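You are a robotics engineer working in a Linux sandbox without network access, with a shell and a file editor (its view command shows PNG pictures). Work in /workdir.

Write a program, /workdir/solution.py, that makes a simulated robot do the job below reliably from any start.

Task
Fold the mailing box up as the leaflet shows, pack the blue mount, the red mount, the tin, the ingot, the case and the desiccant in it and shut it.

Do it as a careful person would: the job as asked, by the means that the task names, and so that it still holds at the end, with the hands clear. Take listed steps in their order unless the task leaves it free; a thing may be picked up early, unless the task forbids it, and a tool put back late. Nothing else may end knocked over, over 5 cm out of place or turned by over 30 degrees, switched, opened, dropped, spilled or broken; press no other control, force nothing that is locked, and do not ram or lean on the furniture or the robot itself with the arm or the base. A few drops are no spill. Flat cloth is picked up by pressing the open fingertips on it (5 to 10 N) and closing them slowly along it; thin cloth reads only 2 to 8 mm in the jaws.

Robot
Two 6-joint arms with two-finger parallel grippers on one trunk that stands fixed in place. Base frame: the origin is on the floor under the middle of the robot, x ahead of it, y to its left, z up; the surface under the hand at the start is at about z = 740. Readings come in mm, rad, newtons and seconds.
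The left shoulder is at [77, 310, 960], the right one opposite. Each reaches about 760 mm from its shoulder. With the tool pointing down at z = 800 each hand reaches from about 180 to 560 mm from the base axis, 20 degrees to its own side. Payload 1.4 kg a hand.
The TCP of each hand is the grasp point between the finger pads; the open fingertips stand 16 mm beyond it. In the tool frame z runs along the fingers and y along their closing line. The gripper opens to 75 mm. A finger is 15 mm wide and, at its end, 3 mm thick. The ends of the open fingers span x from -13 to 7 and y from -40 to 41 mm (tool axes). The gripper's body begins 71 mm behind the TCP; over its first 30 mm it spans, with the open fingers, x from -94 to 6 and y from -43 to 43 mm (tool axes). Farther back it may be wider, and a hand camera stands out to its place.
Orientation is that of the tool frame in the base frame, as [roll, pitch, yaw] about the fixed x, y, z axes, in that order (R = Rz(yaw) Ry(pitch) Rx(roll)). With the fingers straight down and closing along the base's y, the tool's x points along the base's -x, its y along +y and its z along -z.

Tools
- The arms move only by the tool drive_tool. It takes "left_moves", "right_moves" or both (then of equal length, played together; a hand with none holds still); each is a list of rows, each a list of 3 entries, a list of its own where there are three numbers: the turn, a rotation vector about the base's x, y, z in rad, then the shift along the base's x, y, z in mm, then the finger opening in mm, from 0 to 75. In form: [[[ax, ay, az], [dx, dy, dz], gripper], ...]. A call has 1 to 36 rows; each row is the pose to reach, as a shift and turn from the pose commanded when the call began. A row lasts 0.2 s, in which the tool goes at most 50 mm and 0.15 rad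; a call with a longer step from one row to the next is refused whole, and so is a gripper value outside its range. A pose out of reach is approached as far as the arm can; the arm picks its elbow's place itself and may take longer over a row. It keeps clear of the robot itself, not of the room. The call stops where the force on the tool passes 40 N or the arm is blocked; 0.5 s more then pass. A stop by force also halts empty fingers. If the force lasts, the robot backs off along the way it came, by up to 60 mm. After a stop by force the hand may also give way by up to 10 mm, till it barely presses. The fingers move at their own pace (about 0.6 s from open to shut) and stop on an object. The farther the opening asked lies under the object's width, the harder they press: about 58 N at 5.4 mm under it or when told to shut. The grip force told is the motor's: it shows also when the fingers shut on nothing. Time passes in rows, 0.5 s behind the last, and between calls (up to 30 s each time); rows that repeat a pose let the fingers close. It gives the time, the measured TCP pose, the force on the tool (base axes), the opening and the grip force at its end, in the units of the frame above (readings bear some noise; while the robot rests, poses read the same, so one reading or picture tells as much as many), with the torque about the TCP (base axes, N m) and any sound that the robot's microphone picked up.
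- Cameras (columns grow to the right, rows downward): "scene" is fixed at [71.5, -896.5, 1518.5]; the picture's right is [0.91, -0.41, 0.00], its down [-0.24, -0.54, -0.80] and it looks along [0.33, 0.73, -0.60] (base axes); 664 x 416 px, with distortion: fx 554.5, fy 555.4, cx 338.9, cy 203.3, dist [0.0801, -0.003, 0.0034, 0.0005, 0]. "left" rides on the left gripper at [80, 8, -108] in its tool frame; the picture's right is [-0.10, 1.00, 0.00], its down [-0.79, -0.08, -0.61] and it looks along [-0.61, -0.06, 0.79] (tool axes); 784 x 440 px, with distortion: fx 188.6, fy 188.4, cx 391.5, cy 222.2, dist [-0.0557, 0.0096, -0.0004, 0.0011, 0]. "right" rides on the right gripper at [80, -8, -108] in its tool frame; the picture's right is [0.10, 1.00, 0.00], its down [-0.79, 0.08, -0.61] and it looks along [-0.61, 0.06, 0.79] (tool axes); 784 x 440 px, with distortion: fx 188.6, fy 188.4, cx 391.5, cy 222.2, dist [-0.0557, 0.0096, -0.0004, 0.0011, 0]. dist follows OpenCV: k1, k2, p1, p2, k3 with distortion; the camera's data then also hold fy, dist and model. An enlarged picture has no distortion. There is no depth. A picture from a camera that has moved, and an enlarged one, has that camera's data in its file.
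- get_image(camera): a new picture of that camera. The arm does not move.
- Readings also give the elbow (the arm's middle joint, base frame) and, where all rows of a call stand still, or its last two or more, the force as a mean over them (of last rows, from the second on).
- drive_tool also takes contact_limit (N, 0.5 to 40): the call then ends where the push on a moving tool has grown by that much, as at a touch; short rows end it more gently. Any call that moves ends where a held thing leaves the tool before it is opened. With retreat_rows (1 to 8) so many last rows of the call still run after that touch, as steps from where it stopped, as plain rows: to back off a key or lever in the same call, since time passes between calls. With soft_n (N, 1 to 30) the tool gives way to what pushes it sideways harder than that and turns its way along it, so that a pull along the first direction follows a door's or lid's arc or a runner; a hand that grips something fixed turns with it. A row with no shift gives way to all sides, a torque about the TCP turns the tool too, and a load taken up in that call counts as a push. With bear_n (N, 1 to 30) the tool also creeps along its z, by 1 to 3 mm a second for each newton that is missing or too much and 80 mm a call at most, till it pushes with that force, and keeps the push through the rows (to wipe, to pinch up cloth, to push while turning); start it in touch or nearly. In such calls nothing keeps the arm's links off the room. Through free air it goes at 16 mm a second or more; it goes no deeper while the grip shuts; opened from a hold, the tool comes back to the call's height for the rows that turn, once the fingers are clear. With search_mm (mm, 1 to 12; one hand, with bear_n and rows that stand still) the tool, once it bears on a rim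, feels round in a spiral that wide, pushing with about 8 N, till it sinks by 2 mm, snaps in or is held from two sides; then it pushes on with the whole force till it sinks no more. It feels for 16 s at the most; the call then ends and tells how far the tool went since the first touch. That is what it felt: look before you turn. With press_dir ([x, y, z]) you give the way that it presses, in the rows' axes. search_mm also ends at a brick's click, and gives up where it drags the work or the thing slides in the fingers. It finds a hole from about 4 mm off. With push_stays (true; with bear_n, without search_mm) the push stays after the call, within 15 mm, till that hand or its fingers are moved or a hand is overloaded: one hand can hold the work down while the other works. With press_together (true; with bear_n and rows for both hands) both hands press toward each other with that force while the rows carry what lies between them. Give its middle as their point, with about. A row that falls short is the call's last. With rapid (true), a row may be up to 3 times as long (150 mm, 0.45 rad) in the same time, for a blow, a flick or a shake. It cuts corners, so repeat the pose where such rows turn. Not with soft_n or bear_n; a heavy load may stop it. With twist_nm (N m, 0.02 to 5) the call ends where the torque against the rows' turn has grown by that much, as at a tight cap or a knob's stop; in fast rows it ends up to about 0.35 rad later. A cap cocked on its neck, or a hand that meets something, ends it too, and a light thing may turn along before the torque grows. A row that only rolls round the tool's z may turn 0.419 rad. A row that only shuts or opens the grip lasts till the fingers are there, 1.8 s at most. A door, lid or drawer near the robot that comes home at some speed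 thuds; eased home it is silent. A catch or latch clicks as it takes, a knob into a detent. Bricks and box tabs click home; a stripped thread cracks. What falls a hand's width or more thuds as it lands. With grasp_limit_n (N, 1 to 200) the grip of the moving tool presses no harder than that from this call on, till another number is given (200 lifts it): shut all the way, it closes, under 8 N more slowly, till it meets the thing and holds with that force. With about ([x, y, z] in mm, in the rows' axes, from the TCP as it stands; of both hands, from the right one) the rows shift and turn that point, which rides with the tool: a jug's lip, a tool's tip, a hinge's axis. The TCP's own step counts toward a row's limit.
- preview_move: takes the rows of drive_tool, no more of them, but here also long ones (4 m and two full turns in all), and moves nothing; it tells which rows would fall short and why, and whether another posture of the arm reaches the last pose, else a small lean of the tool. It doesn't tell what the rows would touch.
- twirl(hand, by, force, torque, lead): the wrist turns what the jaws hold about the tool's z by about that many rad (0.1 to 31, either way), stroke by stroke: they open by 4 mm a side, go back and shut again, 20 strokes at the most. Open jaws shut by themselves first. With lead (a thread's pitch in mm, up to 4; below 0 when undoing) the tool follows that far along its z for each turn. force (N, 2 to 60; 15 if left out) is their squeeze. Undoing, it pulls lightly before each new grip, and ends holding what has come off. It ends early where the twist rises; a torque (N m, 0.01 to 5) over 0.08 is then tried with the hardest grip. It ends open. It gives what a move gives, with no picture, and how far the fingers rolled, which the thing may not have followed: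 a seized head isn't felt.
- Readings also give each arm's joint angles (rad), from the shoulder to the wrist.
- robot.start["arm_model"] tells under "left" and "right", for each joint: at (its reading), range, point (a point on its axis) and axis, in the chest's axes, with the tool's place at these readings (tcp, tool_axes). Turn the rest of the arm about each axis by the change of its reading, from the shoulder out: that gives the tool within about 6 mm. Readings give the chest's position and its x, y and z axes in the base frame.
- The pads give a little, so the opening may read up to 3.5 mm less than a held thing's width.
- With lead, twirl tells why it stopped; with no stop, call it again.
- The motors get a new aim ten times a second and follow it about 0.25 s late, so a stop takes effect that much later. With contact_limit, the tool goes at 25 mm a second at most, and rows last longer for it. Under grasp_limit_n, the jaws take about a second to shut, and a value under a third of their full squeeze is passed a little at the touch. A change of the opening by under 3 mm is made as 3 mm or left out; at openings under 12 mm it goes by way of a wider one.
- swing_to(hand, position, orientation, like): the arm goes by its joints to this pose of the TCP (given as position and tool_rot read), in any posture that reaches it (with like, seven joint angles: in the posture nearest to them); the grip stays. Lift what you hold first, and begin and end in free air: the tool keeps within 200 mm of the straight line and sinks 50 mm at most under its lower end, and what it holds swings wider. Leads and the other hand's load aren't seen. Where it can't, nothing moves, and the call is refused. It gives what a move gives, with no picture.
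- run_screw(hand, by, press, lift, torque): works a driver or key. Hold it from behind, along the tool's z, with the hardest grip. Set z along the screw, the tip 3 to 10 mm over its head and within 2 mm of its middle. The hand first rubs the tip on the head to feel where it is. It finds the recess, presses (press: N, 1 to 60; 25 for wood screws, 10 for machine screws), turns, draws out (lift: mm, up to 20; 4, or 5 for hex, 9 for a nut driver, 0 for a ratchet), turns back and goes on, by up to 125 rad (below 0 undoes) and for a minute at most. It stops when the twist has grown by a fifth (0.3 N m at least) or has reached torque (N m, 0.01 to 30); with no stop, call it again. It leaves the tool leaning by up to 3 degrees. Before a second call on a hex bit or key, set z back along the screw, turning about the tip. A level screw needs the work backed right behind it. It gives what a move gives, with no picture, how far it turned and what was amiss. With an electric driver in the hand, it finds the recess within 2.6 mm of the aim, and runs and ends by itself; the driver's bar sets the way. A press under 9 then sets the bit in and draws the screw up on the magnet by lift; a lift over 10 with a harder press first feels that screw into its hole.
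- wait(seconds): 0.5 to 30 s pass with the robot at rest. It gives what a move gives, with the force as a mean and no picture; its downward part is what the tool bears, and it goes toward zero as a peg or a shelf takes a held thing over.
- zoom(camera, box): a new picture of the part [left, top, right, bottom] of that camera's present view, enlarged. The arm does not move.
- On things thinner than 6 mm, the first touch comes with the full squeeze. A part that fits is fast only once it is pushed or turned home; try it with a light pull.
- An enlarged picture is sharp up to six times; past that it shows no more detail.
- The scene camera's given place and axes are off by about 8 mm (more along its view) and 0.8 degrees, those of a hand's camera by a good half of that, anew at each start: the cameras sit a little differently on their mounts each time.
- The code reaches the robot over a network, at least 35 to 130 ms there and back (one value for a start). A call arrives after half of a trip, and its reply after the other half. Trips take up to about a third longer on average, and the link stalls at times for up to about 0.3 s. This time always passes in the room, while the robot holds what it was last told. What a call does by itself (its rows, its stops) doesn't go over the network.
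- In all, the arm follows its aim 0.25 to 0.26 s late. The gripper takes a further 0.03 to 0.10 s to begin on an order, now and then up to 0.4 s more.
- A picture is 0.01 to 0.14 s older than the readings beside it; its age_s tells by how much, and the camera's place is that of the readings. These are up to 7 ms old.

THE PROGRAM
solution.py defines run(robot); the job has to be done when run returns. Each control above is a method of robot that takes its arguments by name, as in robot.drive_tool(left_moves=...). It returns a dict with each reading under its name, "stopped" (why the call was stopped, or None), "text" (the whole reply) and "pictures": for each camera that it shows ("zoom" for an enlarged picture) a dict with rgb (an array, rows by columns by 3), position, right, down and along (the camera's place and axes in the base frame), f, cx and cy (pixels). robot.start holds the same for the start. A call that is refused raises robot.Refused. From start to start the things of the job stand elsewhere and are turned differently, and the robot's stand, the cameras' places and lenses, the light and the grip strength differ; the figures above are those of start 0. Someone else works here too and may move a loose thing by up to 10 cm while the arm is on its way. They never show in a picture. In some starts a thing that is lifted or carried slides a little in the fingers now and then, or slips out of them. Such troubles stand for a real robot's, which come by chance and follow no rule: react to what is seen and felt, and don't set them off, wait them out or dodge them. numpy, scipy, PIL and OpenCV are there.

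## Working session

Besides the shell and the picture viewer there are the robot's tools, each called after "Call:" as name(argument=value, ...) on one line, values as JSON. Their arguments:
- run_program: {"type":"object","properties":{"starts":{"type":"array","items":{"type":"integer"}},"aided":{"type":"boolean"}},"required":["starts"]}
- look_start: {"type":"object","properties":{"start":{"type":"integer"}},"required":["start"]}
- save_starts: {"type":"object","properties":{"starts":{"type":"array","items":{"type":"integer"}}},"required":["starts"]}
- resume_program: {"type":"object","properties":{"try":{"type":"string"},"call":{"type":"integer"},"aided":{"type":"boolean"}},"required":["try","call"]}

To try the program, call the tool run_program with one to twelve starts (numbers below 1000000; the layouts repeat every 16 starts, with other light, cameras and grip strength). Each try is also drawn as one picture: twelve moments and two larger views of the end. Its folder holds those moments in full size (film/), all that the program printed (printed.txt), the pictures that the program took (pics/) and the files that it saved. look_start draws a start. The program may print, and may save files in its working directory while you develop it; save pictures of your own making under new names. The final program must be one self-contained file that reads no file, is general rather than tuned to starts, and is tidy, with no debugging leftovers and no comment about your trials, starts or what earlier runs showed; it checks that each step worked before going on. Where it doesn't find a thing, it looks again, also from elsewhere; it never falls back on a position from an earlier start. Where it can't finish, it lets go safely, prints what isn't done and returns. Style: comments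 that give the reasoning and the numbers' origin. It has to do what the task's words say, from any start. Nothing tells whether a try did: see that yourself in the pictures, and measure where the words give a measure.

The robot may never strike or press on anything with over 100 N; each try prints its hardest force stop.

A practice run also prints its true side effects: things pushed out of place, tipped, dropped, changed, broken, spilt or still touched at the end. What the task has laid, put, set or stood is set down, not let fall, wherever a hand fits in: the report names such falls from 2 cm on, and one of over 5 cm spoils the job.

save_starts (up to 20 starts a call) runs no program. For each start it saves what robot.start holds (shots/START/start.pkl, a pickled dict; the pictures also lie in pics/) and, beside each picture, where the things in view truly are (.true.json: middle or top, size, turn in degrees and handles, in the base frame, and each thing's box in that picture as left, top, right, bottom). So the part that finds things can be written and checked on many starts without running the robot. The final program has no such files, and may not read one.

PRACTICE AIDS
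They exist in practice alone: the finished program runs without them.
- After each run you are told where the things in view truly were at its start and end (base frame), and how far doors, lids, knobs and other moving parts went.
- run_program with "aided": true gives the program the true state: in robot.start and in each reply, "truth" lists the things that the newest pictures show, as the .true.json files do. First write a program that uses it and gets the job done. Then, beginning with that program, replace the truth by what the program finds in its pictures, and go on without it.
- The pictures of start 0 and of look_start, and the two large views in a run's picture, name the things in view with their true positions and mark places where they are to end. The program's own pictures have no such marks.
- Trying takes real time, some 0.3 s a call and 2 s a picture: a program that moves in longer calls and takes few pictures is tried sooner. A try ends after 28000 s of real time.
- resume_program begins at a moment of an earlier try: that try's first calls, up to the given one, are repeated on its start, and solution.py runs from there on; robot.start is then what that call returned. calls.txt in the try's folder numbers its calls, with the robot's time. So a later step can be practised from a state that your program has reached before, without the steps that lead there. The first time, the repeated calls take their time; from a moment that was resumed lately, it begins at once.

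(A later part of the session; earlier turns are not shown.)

```bash
cd /workdir && cat src/a_core.py
```

```text
import contextlib
import itertools

import cv2
import numpy as np
from scipy.spatial.transform import Rotation

# Units: mm, N and degrees; only joint angles and rotation vectors are in rad. Poses are 4 x 4.
X, Y, Z = np.eye(3)
TABLE = 740.0
TIP = np.array([-1.0, 0.0, 16.0])  # middle of the fingertips, in the tool frame


class Failed(Exception):
    """A step did not do what it should."""


class Slipped(Failed):
    """A move was stopped since the fingers lost touch with what they held."""


# ---------------------------------------------------------------- geometry

def sin(degrees):
    return np.sin(np.radians(degrees))


def cos(degrees):
    return np.cos(np.radians(degrees))


def unit(v):
    return v / np.linalg.norm(v, axis=-1, keepdims=True)


def spin(vector):
    """The matrix of a rotation vector."""
    return cv2.Rodrigues(np.asarray(vector, float))[0]


def spin_of(R):
    return Rotation.from_matrix(R).as_rotvec()


def turn(axis, degrees):
    return spin(np.radians(degrees) * np.asarray(axis, float))


def rigid(R=None, p=(0, 0, 0)):
    M = np.eye(4)
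    if R is not None:
        M[:3, :3] = R
    M[:3, 3] = p
    return M


def shift(x, y, z):
    return rigid(None, (x, y, z))


def about(point, R):
    return rigid(R, point - R @ point)


def inv(M):
    return rigid(M[:3, :3].T, -M[:3, :3].T @ M[:3, 3])


def apply(M, points):
    return np.asarray(points, float) @ M[:3, :3].T + M[:3, 3]


def nudge(six):
    """A small pose change from three turns (degrees) and three shifts."""
    return rigid(spin(np.radians(six[:3])), six[3:6])


def nudge_of(M):
    return np.r_[np.degrees(spin_of(M[:3, :3])), M[:3, 3]]


def on_table(x, y, yaw=0.0):
    return rigid(turn(Z, yaw), (x, y, TABLE))


def heading(v):
    return np.degrees(np.arctan2(v[1], v[0]))


def wrap(degrees, period=360):
    return (degrees + period / 2) % period - period / 2


def pointing(along, x_axis):
    """The tool's orientation from the direction of its fingers and of its x axis."""
    return np.column_stack([x_axis, np.cross(along, x_axis), along])


def upright(camera_side, lean=0.0, lean_side=0.0):
    """Fingers down and the camera toward one heading, then the wrist leant toward another."""
    down = pointing(-Z, np.array([cos(camera_side), sin(camera_side), 0]))
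    return turn([-sin(lean_side), cos(lean_side), 0], lean) @ down


def put(R, place, point=TIP):
    """The tool pose that has this orientation and brings a point of the tool to a place."""
    return rigid(R, np.asarray(place, float) - R @ point)


def finger(offset):
    """The tip of the finger that stands this far along the closing line."""
    return TIP + offset * Y


def between(A, B, t, point=TIP):
    R = spin(t * spin_of(B[:3, :3] @ A[:3, :3].T)) @ A[:3, :3]
    return put(R, (1 - t) * apply(A, point) + t * apply(B, point), point)


def gap(A, B):
    """How far two poses lie apart, in mm and in rad."""
    return np.linalg.norm(B[:3, 3] - A[:3, 3]), np.linalg.norm(spin_of(B[:3, :3] @ A[:3, :3].T))


# ---------------------------------------------------------------- the arms

JOINTS = [0, 1, 3, 4, 5, 6]  # the third of the seven listed joints does not move
# Joint stiffness in N m/rad, from how far the tool trails its command under a known force.
STIFFNESS = np.array([80.0, 80.0, 80.0, 10.0, 10.0, 10.0])
# Mean and spread of `Arm.errors` on this make of arm, measured with the hand cameras.
USUAL_ERRORS = np.r_[np.zeros(6), 0.04, 0.07, 0.45, 0.75, 0, -1.2, np.zeros(10)]
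ERROR_SPREAD = np.r_[0.7, 1, 1, 2, 2, 2, 0.05, 0.08, 0.15, 0.25, 0.3, 0.5, 0.1, 14, 6, 5, [0.4] * 3, [5] * 3]
ELBOW = 0.55  # at 0.25 rad the arm is straight; near that it wobbles and reads false forces
PLAY = np.radians(0.12)  # the first joint trails its reading by this much


def camera_pose(picture):
    axes = np.array([picture['right'], picture['down'], picture['along']]).T
    return rigid(Rotation.from_matrix(axes).as_matrix(), picture['position'])


class Arm:
    """One arm: its kinematics, its errors and the command that it was last given.

    The readings lie some degrees off the truth. `errors` holds what explains that: the offsets
    of the six joints, the sag of four of them per N m, and small shifts of the arm's base and
    of its camera. All poses that go in or out are true ones.
    """

    def __init__(self, name, start):
        model = start['arm_model'][name]
        chest = rigid(None, (0, 0, round(start['chest position'][2])))
        self.name = name
        self.zero = np.array(model['at'])[JOINTS]
        self.low, self.high = np.array(model['range'])[JOINTS].T
        self.low[2] = ELBOW
        self.points = apply(chest, model['point'])[JOINTS]
        self.axes = unit(np.array(model['axis'])[JOINTS])
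        self.tool = chest @ rigid(Rotation.from_matrix(np.array(model['tool_axes']).T).as_matrix(),
                                  model['tcp'])
        self.errors = USUAL_ERRORS.copy()
        self.joints = self.zero
        self.opening = start[name + '_opening']  # the opening last asked for
        self.read(start)
        self.mount = inv(self.reading) @ camera_pose(start['pictures'][name])
        self.bias = np.zeros(6)  # how far the joints' commands lie beyond their aim
        self.give_in()
        self.unsure = False  # whether the command is known only roughly

    def read(self, reply):
        R = Rotation.from_euler('xyz', reply[self.name + '_tool_rot']).as_matrix()
        self.reading = rigid(R, reply[self.name + '_position'])
        joints = np.array(reply[self.name + '_joint angles'])[JOINTS]
        joints[0] = np.clip(self.joints[0], joints[0] - PLAY, joints[0] + PLAY)
        self.joints = joints
        self.width, self.squeeze = reply[self.name + '_opening'], reply[self.name + '_grip_force']

    def give_in(self):
        """After a move that fell short, the aim lies about where the tool is."""
        self.command = self.chain(self.joints + self.bias)[0] if self.bias.any() else self.reading
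        self.aim, self.unsure = self.joints, True

    def chain(self, q):
        """The tool pose that these joint angles give, with each joint's point and axis."""
        M, points, axes = np.eye(4), [], []
        for point, axis, angle in zip(self.points, self.axes, q - self.zero):
            points.append(apply(M, point))
            axes.append(M[:3, :3] @ axis)
            M = M @ about(point, spin(axis * angle))
        return M @ self.tool, np.array(points), np.array(axes)

    def bend(self, q, errors):
        """What the true joint angles have over their readings."""
        M, points, axes = self.chain(q)
        # Rough masses in kg of upper arm, forearm, wrist and hand, and the joints that bear each.
        loads = ((1.5, points[1:3].mean(0), 2), (1.0, points[2:4].mean(0), 3),
                 (0.4, points[4], 4), (0.9, apply(M, (-44, 0, -100)), 6))
        torque = np.zeros(6)
        for mass, place, n in loads:
            torque[:n] -= 9.81e-3 * mass * (np.cross(axes[:n], place - points[:n]))[:, 2]
        return np.radians(errors[:6] + np.r_[0, errors[6:10], 0] * torque)

    def pose(self, q=None, errors=None):
        """The true pose of the tool at these readings, by default the present ones."""
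        q = self.joints if q is None else q
        errors = self.errors if errors is None else errors
        base = rigid(None, self.points[1])
        return base @ nudge(errors[10:16]) @ inv(base) @ self.chain(q + self.bend(q, errors))[0]

    def eye(self, q=None, errors=None):
        errors = self.errors if errors is None else errors
        return self.pose(q, errors) @ self.mount @ nudge(errors[16:])

    def solve(self, goal, q=None):
        """The readings that bring the tool to a true pose, and by how many mm they miss it.

        At a joint's end the fingertips' place goes before the tool's direction: a turn of 1 rad
        counts as 100 mm.
        """
        if q is None:  # elbow up, facing the goal
            facing = heading(goal[:3, 3] - self.points[0])
            roll = wrap(facing + 180 - heading(goal[:3, 0]))
            q = np.radians([facing * self.axes[0, 2], 45, 75, 60, 90, roll * self.axes[0, 2]])
        low, high = self.low + 0.015, self.high - 0.015
        q = np.clip(q, low, high)
        base = rigid(None, self.points[1])
        goal = base @ inv(nudge(self.errors[10:16])) @ inv(base) @ goal
        bend, step = self.bend(q, self.errors), np.zeros(6)
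        for _ in range(40):
            if np.abs(step).max() > 0.02:
                bend = self.bend(q, self.errors)
            M, points, axes = self.chain(q + bend)
            tip = apply(M, TIP)
            miss = np.r_[apply(goal, TIP) - tip, 100 * spin_of(goal[:3, :3] @ M[:3, :3].T)]
            J = np.vstack([np.cross(axes, tip - points).T, 100 * axes.T])
            pull = J.T @ miss
            J[:, ((q <= low) & (pull < 0)) | ((q >= high) & (pull > 0))] = 0
            step = np.linalg.solve(J.T @ J + 20 * np.eye(6), J.T @ miss)
            if np.abs(step).max() < 2e-4:
                break
            q = np.clip(q + step * min(1, 0.4 / np.abs(step).max()), low, high)
        return q, np.linalg.norm(miss)

    def spring(self, q, force, point):
        """How far the joints' commands have to lie beyond q to push with this force."""
        M, points, axes = self.chain(q)
        return np.cross(axes, apply(M, point) - points) @ force / 1000 / STIFFNESS

    def lag(self):
        """How far the tool is from its aim; in free air, friction makes that 12 mm at most."""
        return gap(self.chain(self.aim)[0], self.chain(self.joints)[0])[0]

    def margin(self, q):
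        return np.degrees(min((q - self.low).min(), (self.high - q).min()))


def lines_with(words, reply):
    return ''.join(line for line in reply['text'].splitlines() if words in line)


class Rig:
    """The robot, moved by true poses. Those of `move` are given in the frame `self.frame`."""

    def __init__(self, robot):
        self.robot = robot
        self.left, self.right = Arm('left', robot.start), Arm('right', robot.start)
        self.frame = np.eye(4)
        self.heard = ''

    def call(self, name, **arguments):
        try:
            reply = getattr(self.robot, name)(**arguments)
        except self.robot.Refused as refusal:
            raise Failed(f'{name} was refused: {refusal}') from None
        if 'left_position' in reply:
            self.left.read(reply)
            self.right.read(reply)
        self.heard += lines_with('heard', reply)
        return reply

    def wait(self, seconds):
        self.call('wait', seconds=seconds)

    def play(self, arm, rows, **options):
        """Drives through rows of (joint aim, joint bias, opening)."""
        for first in range(0, len(rows), 36):
            moves, start = [], arm.command
            for arm.aim, arm.bias, arm.opening in rows[first:first + 36]:
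                arm.command = arm.chain(np.clip(arm.aim + arm.bias, arm.low + 0.01, arm.high - 0.01))[0]
                moves.append([spin_of(arm.command[:3, :3] @ start[:3, :3].T).tolist(),
                              (arm.command[:3, 3] - start[:3, 3]).tolist(),
                              float(np.clip(arm.opening, 0, 75))])
            reply = self.call('drive_tool', **{arm.name + '_moves': moves}, **options)
            trouble = reply['stopped'] or lines_with('hand out of reach', reply)
            astray = arm.lag() > 50
            if trouble or astray:
                arm.bias = arm.bias * (not reply['stopped'] and not astray)  # these end a push
                arm.give_in()
                self.left.unsure = self.right.unsure = True
                kind = Slipped if 'left the tool' in trouble else Failed
                raise kind(trouble or f'the {arm.name} hand is not where it was sent')

    @staticmethod
    def rows(arm, knots, mm, rad):
        """Cuts the way between knots of (aim, bias, opening) into rows of at most mm and rad."""
        rows = []
        for a, b in zip(knots, knots[1:]):
            far, angle = gap(arm.chain(a[0] + a[1])[0], arm.chain(b[0] + b[1])[0])
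            n = int(max(far / mm, angle / rad)) + 1
            rows += [[u + (v - u) * (i + 1) / n for u, v in zip(a, b)] for i in range(n)]
        return rows

    def move(self, arm, poses, opening=None, push=None, point=TIP, mm=35, rad=0.12, rest=0,
             slack=20, **options):
        """Leads the fingertips along straight lines through one pose or several.

        The joints are soft, so a force is made by commanding beyond the pose: `push` is that
        force at `point`. It and `opening` are one for all poses or a list with one for each.
        """
        poses = poses if isinstance(poses, list) else [poses]
        pushes = push if isinstance(push, list) else [push] * len(poses)
        openings = opening if isinstance(opening, list) else [opening] * len(poses)
        at_once = opening is not None and not isinstance(opening, list)
        knots = [(arm.aim, arm.bias, opening if at_once else arm.opening)]
        here = arm.pose(arm.aim)
        for pose, force, width in zip(poses, pushes, openings):
            goal, (q, bias, was) = self.frame @ pose, knots[-1]
            far, angle = gap(here, goal)
            n = int(max(far / mm, angle / rad)) + 1
            force = np.zeros(3) if force is None else self.frame[:3, :3] @ np.array(force, float)
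            for t in np.arange(1, n + 1) / n:
                q, miss = arm.solve(between(here, goal, t, point), q)
                if miss > slack:
                    raise Failed(f'a pose is out of the {arm.name} arm\'s reach')
                knots.append((q, (1 - t) * bias + t * arm.spring(q, force, point),
                              was if width is None else was + t * (width - was)))
            here = goal
        rows = self.rows(arm, knots, min(1.2 * mm, 46), min(1.2 * rad, 0.14))
        self.play(arm, rows + rows[-1:] * rest, **options)

    def steer(self, arm, pose, times=1):
        """Brings the tool to a pose against an unknown load: what it lacks is added to the command."""
        for _ in range(times):
            q = arm.solve(self.frame @ pose, arm.aim)[0]
            bias = arm.bias + arm.aim - arm.joints
            self.play(arm, self.rows(arm, [(arm.aim, arm.bias, arm.opening), (q, bias, arm.opening)],
                                     6, 0.05))

    def grip(self, arm, opening, rest=2, **options):
        self.play(arm, [(arm.aim, arm.bias, opening)] * (1 + rest), **options)

    def swing(self, arm, goal, opening=None):
        """Goes through free air to a pose of the base frame, by the joints, so that none wraps."""
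        q, miss = arm.solve(goal)
        if miss > 60:
            raise Failed(f'a pose is out of the {arm.name} arm\'s reach')
        opening = arm.opening if opening is None else opening
        start, knots = arm.aim, [(arm.aim, arm.bias, opening)]
        floor = min(apply(arm.pose(start), TIP)[2], apply(goal, TIP)[2])
        n = int(np.abs(q - start).max() / 0.1) + 1
        for t in np.arange(1, n + 1) / n:
            way = start + t * (q - start)
            pose = arm.pose(way)
            dip = floor - apply(pose, TIP)[2]
            if dip > 2:
                way = arm.solve(shift(0, 0, dip) @ pose, way)[0]
            knots.append((way, np.zeros(6), opening))
        self.play(arm, self.rows(arm, knots, 44, 0.135))
        arm.unsure = arm.unsure or arm.lag() > 18

    def recover(self, arm):
        """Rows count from the last command, which is not known after a stop: this sets it anew."""
        arm.bias = np.zeros(6)
        arm.give_in()
        with contextlib.suppress(Failed):
            reply = self.call('swing_to', hand=arm.name, position=arm.command[:3, 3].tolist(),
                              orientation=Rotation.from_matrix(arm.command[:3, :3]).as_euler('xyz').tolist(),
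                              like=np.insert(arm.aim, 2, 0).tolist())
            arm.unsure = bool(reply['stopped'])

    def where(self, arm):
        """The true pose of the tool in `self.frame`."""
        return inv(self.frame) @ arm.pose()

    def tip(self, arm, point=TIP):
        return apply(self.where(arm), point)
```

```bash
cd /workdir && cat src/e_job.py src/f_carry.py
```

```text
# ---------------------------------------------------------------- what the robot knows

# Fingertip x, y and height over the table, camera side, lean and lean side. The poses turn all
# joints widely, keep the blank in view and stay clear of the leaflet and of the robot itself.
GAUGING = {
    'left': [(370, 170, 200, 180, 0, 0), (310, 320, 80, 250, 50, 60), (290, 310, 90, 250, 45, 60),
             (360, 160, 160, 90, 40, 240), (380, 140, 180, 80, 40, 240), (440, 390, 90, 140, 50, 150),
             (360, 260, 90, 120, 50, 120), (440, 410, 160, 160, 45, 120), (310, 300, 180, 220, 50, 150),
             (370, 120, 80, 230, 35, 210), (440, 50, 80, 250, 50, 210), (380, 30, 160, 200, 0, 120)],
    'right': [(320, 50, 160, 160, 25, 150), (320, 60, 170, 220, 40, 180), (440, 50, 170, 210, 25, 180),
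              (400, -20, 160, 270, 45, 300), (320, -50, 120, 270, 50, 300), (350, -70, 90, 240, 50, 240),
              (400, -80, 90, 170, 55, 240), (390, -10, 90, 110, 50, 270), (300, 60, 140, 130, 45, 240),
              (360, -100, 100, 120, 45, 300), (310, -100, 90, 150, 45, 330)]}
RESTS = {'left': (330, 450, 210, 190, 0, 0), 'right': (330, -300, 210, 180, 0, 0)}
FINGER_ENDS = np.array([[4.6, -39.6, 16], [4.6, 39.6, 16]])  # the corners that a hand's camera sees topmost


def stance(x, y, height, *orientation):
    return put(upright(*orientation), (x, y, TABLE + height))


class Job:
    """The robot and what it has seen."""

    def __init__(self, robot):
        self.rig = Rig(robot)
        self.left, self.right = self.rig.left, self.rig.right
        self.box = Box(on_table(420, 170))  # the middle of the search for it
        self.items = make_items()
        self.table = None  # the table's top on the map
        self.far = self.leaflet_end = None  # x of the leaflet's foot, and y of its right end
        self.forks = 0  # counts them, so that no two in a row are alike
        self.offset = 0.0  # along x, of all places at which the box is worked on

    def view(self, arm, pose=None):
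        if pose is not None:
            self.travel(arm, pose)
            self.rig.wait(0.5)
        return View(self.rig.call('get_image', camera=arm.name)['pictures'][arm.name], arm.eye())

    def lifted(self, pose):
        """A pose of the base frame, raised if need be till the fingertips clear the box."""
        return shift(0, 0, max(0, self.box.corners()[:, 2].max() + 28 - apply(pose, TIP)[2])) @ pose

    def rise(self, arm):
        here = arm.pose(arm.aim)
        if gap(here, self.lifted(here))[0] > 8:
            self.rig.move(arm, inv(self.rig.frame) @ self.lifted(here), slack=70)

    def travel(self, arm, pose, opening=None):
        """Goes over the box to a pose of the base frame."""
        self.rise(arm)
        if arm.unsure:
            self.rig.recover(arm)
        self.rig.swing(arm, self.lifted(pose), opening)
        if gap(pose, self.lifted(pose))[0] > 1:
            self.rig.move(arm, inv(self.rig.frame) @ pose, mm=22, slack=60)

    def approach(self, arm, pose, opening):
        self.travel(arm, self.rig.frame @ pose, opening)

    def let_go(self):
        """Frees whatever the hands hold or press, and draws them back along the fingers and up."""
        for arm in (self.right, self.left):
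            if apply(arm.pose(), TIP)[2] < self.box.corners()[:, 2].max() + 20:
                with contextlib.suppress(Failed):
                    self.rig.move(arm, self.rig.where(arm), mm=15)
                    self.rig.grip(arm, min(arm.width + 16, 75), grasp_limit_n=200)
                    self.rig.move(arm, self.rig.where(arm) @ shift(0, 0, -45), mm=15)
                with contextlib.suppress(Failed):
                    self.rise(arm)

    def rest(self, arm):
        pose = stance(*RESTS[arm.name])
        if gap(arm.pose(), pose)[0] > 25:
            self.travel(arm, pose, 75)

    def spot(self, x, y, yaw=0.0):
        return on_table(x + self.offset, y, yaw)

    def settle(self, pose):
        self.box.pose = self.rig.frame = pose

    def look(self, *hinges, wide=False):
        """Measures the box anew. The named hinges may have moved far since it was last seen.

        In one view two angles of a panel can look alike, so each is seen from over both sides.
        """
        views, spots = [], [(-70, 20, 0, 0), (125, 20, 0, 13)]  # u, v, the camera's turn and the lean
        if wide or {'front wall', 'back wall'} & set(hinges):  # also from over the lid
            spots += [(-40, 170, 80, 0), (125, 250, 0, 13)]
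        for dv, side in ((0, 90), (-60, 130), (50, 110)):
            side += np.clip(self.box.place[2], -30, 30)
            try:
                self.rest(self.right)
                for u, v, more, lean in spots:
                    x, y, _ = apply(self.box.pose, (u, v + dv, 0))
                    x = np.clip(x, 310, min(self.far - 75, 505))
                    views.append(self.view(self.left, self.lifted(stance(x, y, 125, side + more, lean, 160))))
            except Failed:
                self.let_go()
                continue
            if track(views, self.box, hinges):
                self.settle(self.box.pose)
                return views
        raise Failed('the box is not to be made out')


def scan(views, box, name):
    """Sets a hinge to the angle at which the views show most of the edges that they should."""
    def score(angle):
        box.angles[name] = angle
        found, seen = evidence(views, box, reach=2)
        return found - 0.5 * seen - 0.05 * abs(angle - expected)

    panel, expected = PANELS[name], box.angles[name]
    lever = ((RIM[MOVED_BY[RIM_PANEL, HINGES.index(name)]] - panel.hinge) @ panel.out).max()
    merit, box.angles[name] = max((score(angle), angle) for angle in np.arange(*panel.span, np.degrees(2.8 / lever)))
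    return merit


def track(views, box, hinges):
    """Fits the box to the views, and tells whether they bear the result out."""
    poses, named = [view.pose for view in views], np.isin(HINGES, hinges)
    steady = ~MOVED_BY[RIM_PANEL][:, named].any(1)
    for ranges in ((36, 8, 4, 2), (120, 42, 10, 6)):
        trial = Box(box.pose, box.angles)
        for view, pose in zip(views, poses):
            view.pose = pose
        search(views, trial, *ranges, steady)
        refine(views, trial, np.r_[20, 20, 10, np.full(len(HINGES), 0.01)], (0.01, 0.01), (10, 7, 5, 3), steady)
        for name in hinges:
            scan(views, trial, name)
        refine(views, trial, np.r_[20, 20, 10, np.where(named, 10, 0.7)], (0.15, 0.8), (4, 3, 2, 2))
        found, seen = evidence(views, trial)
        if found > 80 and found > 0.75 * seen:
            box.pose, box.angles = trial.pose, trial.angles
            return True
    return False


def finger_pixels(views, mount):
    """Where the ends of the open fingers are in a hand's pictures."""
    bright = np.percentile([view.rgb[150:270, :, 0] for view in views], 75, axis=0).astype(np.float32)
    views[0].pose, pixels = mount, []
    for column, row in views[0].project(FINGER_ENDS)[0].astype(int):
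        patch = cv2.resize(bright[row - 172:row - 128, column - 22:column + 22], None, fx=4, fy=4)
        rows, columns = np.nonzero(patch <= (np.percentile(patch, 3) + np.median(patch[:30])) / 2)
        top = np.array([columns[rows < rows.min() + 8].mean(), rows.min()])
        pixels.append((top + 0.5) / 4 - 22.5 + (column, row))
    return np.array(pixels)


def fit_arm(arm, box, sightings, box_doubt, rounds, fingers=None):
    """Fits the arm's errors to camera poses measured against the blank; gives each one's miss."""
    def misses(x):
        blank = on_table(*x[22:])
        rows = [white @ nudge_of(inv(blank @ pose) @ arm.eye(q, x[:22])) for q, pose, white, _ in sightings]
        if fingers is not None:
            view = sightings[0][3]
            view.pose = arm.mount @ nudge(x[16:22])
            rows.append(np.r_[(view.project(FINGER_ENDS)[0] - fingers).ravel() / 0.6, 0, 0])
        return np.array(rows)

    x, usual = np.r_[arm.errors, box.place], np.r_[USUAL_ERRORS, box.place]
    prior = np.r_[ERROR_SPREAD, [box_doubt] * 3] ** -2.0
    for _ in range(rounds):
        miss, step = misses(x), np.zeros(25)
        J = np.stack([(misses(x + 0.01 * e) - miss) * 100 for e in np.eye(25)], -1)
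        for scale in (np.inf, 12, 6, 4):
            weight = 1 / (1 + ((miss + J @ step) ** 2).sum(1) / scale ** 2)
            step = -np.linalg.solve(np.einsum('n,nij,nik->jk', weight, J, J) + np.diag(prior),
                                    np.einsum('n,nij,ni->j', weight, J, miss) + prior * (x - usual))
        x = x + step
    arm.errors, box.pose = x[:22], on_table(*x[22:])
    return np.linalg.norm(misses(x), axis=1)[:len(sightings)]


def sight_blank(view, box, lost):
    """The camera's pose in the frame of the flat blank and its weighting, if the blank is seen."""
    blank = Box(box.pose)
    search([view], blank, *((176, 180, 16, 7.5) if lost else (48, 10, 8, 2.5)))
    if lost:
        box.pose = blank.pose
    spread = refine([view], blank, np.full(3 + len(HINGES), 0.01), (5, 30), (24, 18, 12, 8, 5, 3, 2, 2))
    found, seen = evidence([view], blank)
    if found > 110 and found > 0.8 * seen:
        # The arm does not come to rest twice alike: that adds about 0.08 degrees and 0.5 mm.
        spread = 0.5 * spread[-6:, -6:] + np.diag(np.repeat([0.08, 0.5], 3) ** 2)
        return inv(blank.pose) @ view.pose, np.linalg.inv(np.linalg.cholesky(spread))
    return None


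def gauge_arm(job, arm):
    """Measures an arm's errors against the flat blank. The left arm also fixes where that lies."""
    sightings, box_doubt = [], 50 if arm is job.left else 0.01
    for pose in GAUGING[arm.name]:
        view = job.view(arm, stance(*pose))
        seen = sight_blank(view, job.box, lost=arm is job.left and not sightings)
        if seen:
            sightings.append((arm.joints, *seen, view))
            fit_arm(arm, job.box, sightings, box_doubt, 1)
    job.rest(arm)
    if len(sightings) < 7:
        return None
    views = [sighting[3] for sighting in sightings]
    good = fit_arm(arm, job.box, sightings, box_doubt, 2, finger_pixels(views, arm.mount)) < 7
    for q, _, _, view in sightings:
        view.pose = arm.eye(q)
    return views if good.sum() >= max(7, len(good) - 2) else None


def gauge(job):
    """Finds the blank, the errors of both arms, and how much room the table has."""
    job.rest(job.right)
    for _ in range(3):
        views = gauge_arm(job, job.left)
        more = views and gauge_arm(job, job.right)
        if more:
            measure_room(job, views + more)
            before = job.box.place
            job.look()
            if np.abs(job.box.place - before).max() < 7:  # else it was moved meanwhile
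                return
    raise Failed('the blank was not seen well enough to gauge the arms')


def measure_room(job, views):
    """The table's near edge and the leaflet's foot bound the strip in which the box is folded."""
    wood, _ = chart(views, 'wood', 0)
    local = apply(inv(job.box.pose), grid(MAP_X, MAP_Y, TABLE))
    blank = np.any([panel.covers(local, 6) for panel in PANELS.values()], axis=0)
    strip = (MAP_Y > -200) & (MAP_Y < 450)
    top = cv2.medianBlur(((wood > 0.5) | blank).astype(np.uint8), 5)
    top = cv2.morphologyEx(top, cv2.MORPH_CLOSE, disc(36))[:, strip] > 0  # closes over the things
    middle = np.searchsorted(MAP_X, 420)
    near = np.percentile(MAP_X[top.argmax(0)], 70)
    ends = np.where(top[middle:].all(0), MAP_X[-1], MAP_X[middle + top[middle:].argmin(0)])
    job.far = np.percentile(ends[MAP_Y[strip] > 50], 15)
    # The places are laid out for a strip that holds at least x from 335 to 545.
    job.offset = np.clip(max(near - 335, 0) + min(job.far - 545, 0), -40, 40)
    job.near = near
    job.leaflet_end = MAP_Y[strip][np.argmax(ends < job.far + 80)] - 15
# ---------------------------------------------------------------- moving the things

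SURVEY = [(320, -400, 190, 100, 0, 0), (470, -400, 190, 100, 10, 180), (470, -220, 190, 260, 10, 190),
          (320, -220, 190, 260, 0, 0), (320, -20, 190, 270, 0, 0), (460, -20, 190, 270, 15, 215)]
GRIP_HEIGHT = 6.0  # of the fingertips over the underside of what they hold


def hand_points():
    """Points on the shut fingers and on the rest of the hand, and which way each moves on opening."""
    def block(low, high, step):
        return np.array(list(itertools.product(*[np.linspace(a, b, int((b - a) / step) + 2)
                                                 for a, b in zip(low, high)])))

    one = np.vstack([block((np.interp(-z, [-16, 5, 35, 62], [-7, -22, -45, -88]), 0, z),
                           (6, np.interp(-z, [-16, -3, 3, 15, 30, 50], [3, 6, 8, 12, 18, 26]), z + 0.1), 12)[::2]
                     for z in np.linspace(16, -66, 12)])
    body = np.vstack([block((-96, -44, -95), (8, 44, -71), 22), block((72, -21, -135), (100, 21, -100), 22),
                      block((-74, -30, -200), (-14, 30, -110), 35)])
    return np.vstack([one, one * (1, -1, 1), body]), np.r_[np.ones(len(one)), -np.ones(len(one)), np.zeros(len(body))]


HAND, HAND_SIDE = hand_points()


def room(job, tool, opening, item):
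    """How near the hand at this pose comes to anything but the item, in mm."""
    points = apply(tool, HAND + np.outer(HAND_SIDE, Y) * opening / 2)
    x, y, z = points.T
    gaps = [z[HAND[:, 2] < -25].min() - TABLE - 8, np.maximum(x - 190, z - 905)[z > 830].min(initial=99),
            np.maximum(job.far + 0.2 * (z - TABLE) - x, job.leaflet_end - y).min() - 15]
    gaps += [other.distance(points).min() for other in job.items if other is not item]
    for M, panel in zip(job.box.frames()[1:], list(PANELS.values())[1:]):
        local = apply(inv(M), points)
        outside = (local[:, :2] @ panel.walls.T - panel.limits).max(1)
        gaps.append(np.maximum(outside, np.abs(local[:, 2] - CARD / 2) - CARD / 2).min())
    return min(gaps)


def survey(job):
    """Finds the six things and the table's top."""
    job.rest(job.left)
    views = [job.view(job.right, stance(*pose)) for pose in SURVEY]
    wood, _ = chart(views, 'wood', 0)
    if job.table is None:
        top = cv2.morphologyEx((wood > 0.5).astype(np.uint8), cv2.MORPH_OPEN, disc(9))
        job.table = cv2.morphologyEx(top, cv2.MORPH_CLOSE, disc(70)) > 0
    missing = [item for item in reversed(sorted(job.items, key=lambda item: item.colour != 'silver'))
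               if not item.packed and not item.find(views, possible(job, item))]
    if missing:
        views += [job.view(job.right, stance(x + 30, y + 70, 150, 180, lean, side))
                  for x, y, _, _, lean, side in SURVEY]
        for item in missing:
            if not item.find(views, possible(job, item)):
                raise Failed(f'the {item.name} is not to be found')


def possible(job, item):
    """Where on the map an item can be. Only the tin can be mixed up, with card and with labels."""
    if item.colour != 'silver':
        return cv2.dilate(job.table.astype(np.uint8), disc(30)) > 0
    points = grid(MAP_X, MAP_Y, TABLE)
    local = apply(inv(job.box.pose), points)
    others = [other.distance(points) > 12 for other in job.items if other is not item and other.pose is not None]
    flat = [panel.covers(local, 10) for name, panel in PANELS.items()
            if all(abs(job.box.angles[link]) < 45 for link in lineage(name))]
    return job.table & np.all(others, axis=0) & ~np.any(flat, axis=0)


def holds(job, item, grasp, poses, opening):
    """Of the item's poses, that at which the right hand is best off: its merit and the pose."""
    arm, best = job.right, (-np.inf, None)
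    for pose in poses:
        tool = pose @ grasp
        twist = abs(wrap(heading(tool[:3, 0] * (1, 1, 0)) - heading(arm.points[0] - tool[:3, 3])))
        merit = min(room(job, tool, opening, item), 9) - twist / 60 if twist < 115 else -np.inf
        if merit > best[0]:
            q, miss = arm.solve(tool)
            merit -= 12 * max(0, 0.9 - q[2])  # a stretched arm is unsteady
            if (merit > best[0] and miss < 1.5 and arm.margin(q) > 3
                    and arm.solve(shift(0, 0, 65) @ tool, q)[1] < 12):
                best = (merit, pose)
    return best


def alike(item, pose):
    return [pose @ rigid(turn(Z, angle)) for angle in range(0, 360, 15 if item.round else 180)]


def plan_grasp(job, item, goals):
    """The best way to bring an item to one of the goals: merit, grasp, width, start and goal."""
    best = (-np.inf,)
    ways = [(0, item.width)] if item.round else [(0, item.width), (90, item.length)]
    for (across, width), lean in itertools.product(ways, (0, 10, 20, 30, 40, 48, -10, -20, -30, -40, -50)):
        if best[0] > 18 - abs(lean) / 8:
            continue
        grasp = put(upright(across, lean, across), (0, 0, GRIP_HEIGHT + 6 * sin(abs(lean))), (-2, 0, 14))
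        first, start = holds(job, item, grasp, alike(item, item.pose), min(width + 20, 75))
        if first + 9 - abs(lean) / 8 > best[0]:
            second, goal = holds(job, item, grasp, goals, width + 8)
            merit = first + second - abs(lean) / 8 - 3 * max(0, 4 - min(first, second))
            if merit > best[0]:
                best = (merit, grasp, width, start, goal)
    return best


def spy(job, item, tool):
    """Looks for the item again from over a grasp, and tells whether it is still there."""
    before = item.pose
    views = [job.view(job.right, shift(0, 0, 75) @ tool @ shift(-25, 0, 0))]
    pose, quality = item.match(views, *before[:2, 3])
    if quality > 0.55 and np.linalg.norm(pose[:3, 3] - before[:3, 3]) < 8:
        item.pose = pose
        return item.round or abs(wrap(heading(pose[:3, 0]) - heading(before[:3, 0]), 180)) < 13
    job.rig.swing(job.right, shift(0, 0, 130) @ tool)
    survey(job)
    if np.linalg.norm(item.pose[:3, 3] - before[:3, 3]) > 4:
        return False
    item.pose = before
    job.travel(job.right, shift(0, 0, 75) @ tool)
    return True


def convey(job, take, leave):
    """Carries what the right hand holds from one pose to another and sets it down.

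    It is carried low, so that it would not fall far, and only raised to pass the box's walls.
    """
    rig, arm = job.rig, job.right
    front = job.box.pose[1, 3] - 140 if job.box.angles['near side'] > 45 else np.inf
    height = 62 if take[1, 3] > front - 20 else 34
    rig.move(arm, shift(0, 0, height) @ take, mm=15)
    if leave[1, 3] > front + 50:
        # On the way in, the hand turns with the arm, so that the wrist's roll stays as it is.
        place = np.array([leave[0, 3], front, leave[2, 3]])
        more = heading(place - arm.points[0]) - heading(leave[:3, 3] - arm.points[0])
        ahead = rigid(turn(Z, more) @ leave[:3, :3], place)
        rig.swing(arm, shift(0, 0, height) @ ahead)
        rig.move(arm, [shift(0, 0, 61) @ ahead, shift(0, 0, 59) @ leave], mm=25, slack=40)
    else:
        rig.swing(arm, shift(0, 0, height) @ leave)
    rig.move(arm, shift(0, 0, 26) @ leave, mm=20)
    rig.steer(arm, shift(0, 0, 24) @ leave)
    rig.move(arm, shift(0, 0, -2) @ leave, mm=10)


def draw_near(job, item):
    """Drags a thing nearer under the shut fingertips: so laid, the hand reaches 60 mm farther."""
    def on_top(R):
        return put(R, apply(item.pose, (0, 0, item.height + 2)))

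    rig, arm = job.rig, job.right
    home = heading(arm.points[0] - item.pose[:3, 3])
    R = max((upright(home + side, 54, home) for side in (90, -90)), key=lambda R: room(job, on_top(R), 0, item))
    if spy(job, item, on_top(R)):
        start = inv(rig.frame) @ on_top(R)
        end = inv(rig.frame) @ shift(60 * cos(home), 60 * sin(home), 0) @ on_top(R)
        rig.move(arm, shift(0, 0, 20) @ start, 0, slack=40)
        rig.move(arm, [start, start, end, end], push=[None, -5 * Z, -5 * Z, None], mm=8)
        rig.move(arm, shift(0, 0, 70) @ end, mm=20, slack=40)


def transfer(job, item, goals):
    """Takes an item to one of the goals with the right hand, and tells whether it got there."""
    def held():
        return abs(arm.width - width) < 6

    rig, arm = job.rig, job.right
    merit, *plan = plan_grasp(job, item, goals)
    job.rest(job.left)
    rig.grip(arm, 75, 0)
    if merit < 2 and np.linalg.norm((item.pose[:3, 3] - arm.points[0])[:2]) > 620:
        draw_near(job, item)
        return False
    if not plan:
        raise Failed(f'the {item.name} is out of reach')
    grasp, width, start, goal = plan
    if not spy(job, item, start @ grasp):
        return False
    take = min(alike(item, item.pose), key=lambda pose: gap(pose, start)[1]) @ grasp
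    frame, rig.frame, done = rig.frame, np.eye(4), False
    try:
        rig.move(arm, shift(0, 0, 35) @ take, min(width + 20, 75))
        rig.move(arm, take, mm=12)
        rig.grip(arm, 0, 3, grasp_limit_n=30)
        if held():
            convey(job, take, goal @ grasp)
            done, item.pose = held(), goal
    except Failed:
        with contextlib.suppress(Failed):
            rig.grip(arm, arm.opening)
            if held() and rig.tip(arm)[2] > TABLE + 20:  # it is not let fall, but put back
                rig.move(arm, shift(0, 0, TABLE + 68 - rig.tip(arm)[2]) @ arm.pose(), mm=15, slack=70)
                rig.swing(arm, shift(0, 0, 60) @ take)
                rig.move(arm, take, mm=12)
    finally:
        rig.frame = frame
    rig.grip(arm, min(width + (8 if done else 20), 75), 1, grasp_limit_n=200)
    rig.move(arm, inv(frame) @ shift(0, 0, max(0, TABLE + 85 - apply(arm.pose(), TIP)[2])) @ arm.pose(),
             mm=25, slack=70)
    return done


def in_the_way(job, points, sweep):
    """Whether things at these points would be met by the blank or by the hands that fold it."""
    x, y = points[..., 0] - job.offset, points[..., 1]
    met = (y > -140) & (x > 250) & (x < 555)
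    for pose in sweep:
        local = apply(inv(pose), points)
        met |= (np.abs(local[..., 0]) < 180) & (local[..., 1] > -175) | (np.abs(local[..., 0]) < 130) & (local[..., 1] > -225)
    return met


def parking(job, item, barred):
    """Free places for an item, the handiest first."""
    points = grid(MAP_X, MAP_Y, TABLE)
    edge = cv2.distanceTransform(job.table.astype(np.uint8), cv2.DIST_L2, 5) * CELL
    space = np.min([other.distance(points) for other in job.items if other is not item], axis=0)
    reach = np.linalg.norm((points - job.right.points[0])[..., :2], axis=-1)
    cost = (np.maximum(reach - 440, 0) + 3 * np.maximum(260 - reach, 0) + 6 * np.maximum(70 - space, 0)
            + 0.15 * np.linalg.norm(points - item.pose[:3, 3], axis=-1) + 3 * np.maximum(60 - edge, 0))
    cost[barred | (edge < 40) | (space < 42) | (points[..., 0] < 270)] = np.inf
    for _ in range(4):
        i, j = np.unravel_index(cost.argmin(), cost.shape)
        if np.isfinite(cost[i, j]):
            facing = heading(points[i, j] - job.right.points[0])
            yield alike(item, on_table(MAP_X[i], MAP_Y[j], facing)) + alike(item, on_table(MAP_X[i], MAP_Y[j], facing + 90)) * (not item.round)
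        cost[max(i - 10, 0):i + 11, max(j - 10, 0):j + 11] = np.inf


def clear_way(job):
    """Sets aside what lies where the box is to be folded."""
    survey(job)
    drawn = shift(*lack(job)) @ job.box.pose
    sweep = [between(drawn, job.spot(370, 187), t, np.zeros(3)) for t in np.linspace(0, 1, 6)]
    sweep += [job.box.pose, job.spot(385, 160, 27)]
    barred = cv2.dilate(in_the_way(job, grid(MAP_X, MAP_Y, TABLE), sweep).astype(np.uint8), disc(12)) > 0
    for _ in range(16):
        blocking = [item for item in job.items if in_the_way(job, item.pose[:3, 3], sweep)]
        if not blocking:
            job.rest(job.right)
            return
        choices = [(plan_grasp(job, item, goals)[0], item, goals) for item in blocking
                   for goals in itertools.islice(parking(job, item, barred), 2)]
        if not choices:
            break
        _, item, goals = max(choices, key=lambda choice: choice[0])
        if not transfer(job, item, goals):
            survey(job)
    raise Failed('no room could be made for folding')
```

```bash
cd /workdir && cat src/g_fold.py src/z_run.py
```

```text
# ---------------------------------------------------------------- ways to handle card

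def spring_back(top):
    """The angle that a crease keeps when it has been held at `top` for 5 s; measured."""
    return (top - 13) / 1.5


def pinch(name, along, out, slant, flip):
    """The tool on the flat blank with a panel between its fingers, which come from its free edge.

    `along` and `out` place the fingertips from the hinge's middle. `slant` turns the tool in the
    panel's plane, and `flip` (1 or -1) tells to which side the camera stands.
    """
    panel = PANELS[name]
    way = -(cos(slant) * panel.out + sin(slant) * panel.along)
    return put(pointing(way, flip * np.cross(Z, way)), panel.hinge + along * panel.along + out * panel.out)


def repeat(job, what, hinges, done, act, tries=4):
    """Acts and looks till a step is done."""
    for _ in range(tries):
        if done():
            return
        try:
            act()
        except Failed:
            job.let_go()
            job.look(*hinges, wide=True)
        else:
            job.look(*hinges)
    if not done():
        raise Failed(what)


def drag(job, way):
    """Shifts the flat blank under a lightly pressed fingertip. It can't be turned like that."""
    rig, arm, start = job.rig, job.left, job.box.pose
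    middle, goal = apply(start, (0, 0, CARD)), shift(*way) @ start
    leans = [put(upright(180, lean, 180), middle) for lean in (0, 10, 20, 30)]
    press = inv(start) @ next((pose for pose in leans if arm.solve(shift(0, 0, 60) @ pose)[1] < 1), leans[-1])
    job.approach(arm, shift(0, 0, 15) @ press, 0)
    rig.move(arm, [press, press], push=[None, -6 * Z], mm=6)
    pull = 2.5 * unit(way @ start[:3, :3])  # against the friction of card on wood
    rig.move(arm, inv(start) @ goal @ press, push=pull - 6 * Z, mm=12)
    rig.move(arm, shift(0, 0, 30) @ rig.where(arm), mm=15)
    job.settle(goal)


def bring(job, goal, mm, degrees):
    """Sees to it that the box is near a pose; it is carried there by a side that is up."""
    def there():
        far, angle = gap(job.box.pose, goal)
        return far < mm and np.degrees(angle) < degrees

    def act():
        if job.box.angles['near side'] > 60:
            held = grab(job, 'near side', -10, 24, 0, 1)
        elif gap(job.box.pose, goal)[0] > mm:
            return drag(job, goal[:3, 3] - job.box.pose[:3, 3])
        else:
            held = grab(job, 'far side', 10, 24, -20, -1)
        carry(job, held, goal)
        release(job, job.left, held)

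    repeat(job, 'the box could not be brought to its place', [], there, act, 5)


def carry(job, held, goal):
    """Moves the box over the table by the panel that the left hand holds at the pose `held`."""
    job.rig.move(job.left, [held, inv(job.box.pose) @ goal @ held], mm=15, rad=0.06)
    job.settle(goal)


def clamp(job, arm, poses, opening=0):
    """Shuts the fingers on a panel. Card reads about 1.4 mm, nothing reads 0."""
    job.rig.move(arm, poses, opening, rest=3)
    if arm.width < 0.5:
        raise Failed('no card is in the fingers')


def release(job, arm, pose):
    job.rig.move(arm, pose, 25, rest=1)
    job.rig.move(arm, pose @ shift(0, 0, -50))


def fork(job, name, flip):
    """Bends up a panel that lies too flat to be pinched.

    The outer finger slides over the table against the panel's edge. The inner one comes down on
    the card inside the crease, and its friction bears the squeeze. The hand then leans about
    the inner finger, and the outer one takes the edge up with it.
    """
    rig, arm, panel = job.rig, job.left, PANELS[name]
    angle = max(job.box.angles[name], 0)
    job.forks += 1
    first, along = ((-4.2, 10), (-3.5, 0), (-5, 18))[job.forks % 3]
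    first, top = (first, 22) if angle < 7 else (-1, 27)
    edge = panel.hinge + along * panel.along + panel.length * cos(angle) * panel.out - CARD / 2 * Z
    outer, inner = finger(-flip * 37.5), finger(flip * 37.5)

    def tool(lean, place, point):
        return put((folded(name, {name: 90 + lean}) @ pinch(name, 0, 0, 0, flip))[:3, :3], place, point)

    job.approach(arm, tool(-8, edge + 7 * panel.out + (15 + panel.length * sin(angle)) * Z, outer), 75)
    way = [tool(-8, edge + out * panel.out, outer) for out in (7, 7, -6)]
    rig.move(arm, way, push=[None, -3 * Z, -3 * Z - panel.out], point=outer, mm=8)
    pivot = rig.tip(arm, outer) * (1, 1, 0) - 75 * panel.out + CARD * Z
    force = -21 * Z - 7 * panel.out
    rig.move(arm, [tool(first - 1, pivot, inner), tool(first, pivot, inner)], push=[force / 5, force], point=inner,
             mm=10, rad=0.04)
    rig.grip(arm, panel.length * cos(angle) - 6, 0, grasp_limit_n=13)
    width = arm.width
    inner = finger(flip * width / 2)
    pivot += (75 - width) / 2 * panel.out
    rig.move(arm, tool(top, pivot, inner), push=-18 * Z - 2.5 * panel.out, point=inner, rad=0.08)
    job.w = (width, arm.width, first, along)
    rig.wait(3)
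    job.box.angles[name] = angle + 14
    job.w += (arm.width,)
    inner = finger(flip * arm.width / 2)
    pivot = rig.tip(arm, inner) * (1, 1, 0) + CARD * Z
    rig.move(arm, tool(top, pivot + 4 * Z, inner), [arm.width + 6], point=inner, mm=25, grasp_limit_n=200)
    rig.move(arm, [tool(top / 2, pivot + height * Z, inner) for height in (15, 60)], 75)


def scoop(job, name, along, slant, flip):
    """Pinches a half raised panel from above: the closing outer finger stands it upright.

    Gives how far from the hinge the fingertips hold it.
    """
    rig, arm, panel = job.rig, job.left, PANELS[name]
    angle, low = job.box.angles[name], 7.5 * sin(abs(slant))
    reach, rise = panel.length * cos(angle), panel.length * sin(angle) - CARD / 2
    tool = folded(name, {name: 90}) @ pinch(name, along, 0, slant, flip)

    def at(out, height):
        return shift(*(out * panel.out + (height + low - CARD / 2) * Z)) @ tool

    job.approach(arm, at(reach / 2, rise + 20), reach + 16)
    rig.move(arm, at(reach / 2, CARD), push=-2 * Z, mm=12)
    # The hand rises as it shuts, so that the panel's edge stays at one height on the finger.
    widths = [share * reach for share in (1, 0.75, 0.5, 0.3)]
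    edges = [panel.length * unit(np.array([width, rise])) for width in widths]
    way = [at(out - width / 2, height - rise + 0.5) for (out, height), width in zip(edges, widths)]
    clamp(job, arm, way + [at(8, edges[-1][1] - rise + 3.5)] * 2, widths + [0, 0])
    return rig.tip(arm)[2] - CARD / 2


def grab(job, name, along, out, slant, flip):
    """Pinches a panel that stands more or less upright; gives the tool's pose."""
    held = folded(name, {name: min(90, job.box.angles[name] + 4)}) @ pinch(name, along, out, slant, flip)
    job.approach(job.left, held @ shift(0, 0, -55), 30)
    job.rig.move(job.left, held, mm=20)
    clamp(job, job.left, held)
    return held


def stand_up(job, side, along, slant, flip, lean_at, end_at):
    """One move toward raising a side, as its present angle allows.

    It is leant far inward at the box pose `lean_at`, since it springs back by 60 degrees.
    """
    rig, arm, name = job.rig, job.left, side + ' side'
    if job.box.angles[name] < 29:
        fork(job, name, flip)
        return
    if job.box.angles[name] < 58:
        out = scoop(job, name, along, slant, flip)
    else:
        out = PANELS[name].length - 26
        grab(job, name, along, out, slant, flip)

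    def at(angle):
        return folded(name, {name: angle}) @ pinch(name, along, out, slant, flip)

    top = 149
    carry(job, at(90), lean_at)
    rig.move(arm, [at(a) for a in np.linspace(90, top, 5)], push=-2 * Z, rad=0.08)
    rig.wait(6)
    rest = spring_back(top)
    # The ears slide off the walls' edges meanwhile, and stay bent outward a little.
    job.box.angles.update({name: rest, side + ' front ear': -9, side + ' back ear': -9})
    rig.move(arm, [at(a) for a in np.linspace(top, rest + 6, 5)[1:]], push=-Z, rad=0.1)
    carry(job, at(rest + 6), end_at)
    release(job, arm, at(rest + 6))


def hold(job, arm, place, R, force):
    """Holds the box down with the shut fingers of one hand."""
    pose = put(R, (*place, CARD))
    job.approach(arm, shift(0, 0, 15) @ pose, 0)
    job.rig.move(arm, [pose, pose], push=[-2 * Z, -force * Z], mm=8)


def unhold(job, arm):
    job.rig.move(arm, shift(0, 0, 30) @ job.rig.where(arm), mm=20)


def bend(job, name, grip, first, top, angles=None):
    """Pinches a panel that stands free and turns it about its crease to `top`.

    Where the wrist can't lie along the panel, the fingers come at the angle `first`, and turn the
    panel that far as they shut. `angles` are those that other hinges are to have meanwhile.
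    """
    rig, arm, now = job.rig, job.left, job.box.angles[name]

    def at(angle):
        return folded(name, {**job.box.angles, **(angles or {}), name: angle}) @ pinch(name, *grip)

    first = max(now, first)
    over = shift(*0.7 * (apply(at(now), TIP) - apply(at(first), TIP))) @ at(first)
    job.approach(arm, over @ shift(0, 0, -50), 40)
    rig.move(arm, over, mm=20)
    clamp(job, arm, at(first))
    rig.move(arm, [at(a) for a in np.linspace(first, top, 9)[1:]], rad=0.12)
    rig.wait(5)
    job.box.angles[name] = rest = spring_back(top)
    rig.move(arm, [at(a) for a in np.linspace(top, max(rest, first), 4)[1:]], rad=0.13)
    release(job, arm, at(max(rest, first)))


def turn_ear(job, side, end):
    """Turns an ear inward from above. The wrist's roll does not reach a straight front ear."""
    s, flip, first = 1 if side == 'far' else -1, *((1, 20) if end == 'front' else (-1, 0))
    stand = {side + ' side': min(86, job.box.angles[side + ' side'] + 4)}
    bend(job, f'{side} {end} ear', (5 * s, 42, 90 * s, flip), first, 147, stand)


def tip_tray(job, wall, held, top):
    """Creases the front or back wall by tipping the tray over it, held by a side."""
    job.rig.move(job.left, [tipped(wall, a) @ held for a in np.linspace(0, top, 7)], push=-2 * Z, rad=0.08)
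    job.rig.wait(4)
    job.rig.move(job.left, [tipped(wall, a) @ held for a in np.linspace(top, 0, 6)[1:]], rad=0.1)


def tipped(wall, angle):
    """The box's tray, tipped up about the hinge of its front or back wall."""
    return inv(folded(wall, {wall: angle}))
# ---------------------------------------------------------------- the job

STEPS = [gauge, clear_way, fold_far_side, fold_near_side, fold_front_ears, crease_front_wall,
         fold_front_wall, fold_back_ears, fold_back_wall, fold_wings, fold_flap, pack, shut]


def do(job, step):
    """Each step goes by what it sees, so it can be begun anew where it has given up."""
    try:
        step(job)
    except Failed:
        job.let_go()
        step(job)


def run(robot):
    job = Job(robot)
    for i, step in enumerate(STEPS):
        try:
            do(job, step)
        except Failed as trouble:
            job.let_go()
            undone = ', '.join(step.__name__.replace('_', ' ') for step in STEPS[i:])
            print(f'Stopped, since {trouble}. Not done: {undone}.')
            break
    else:
        print('The box is folded, packed and shut.')
    for arm in (job.right, job.left):
        with contextlib.suppress(Failed):
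            job.rest(arm)
```

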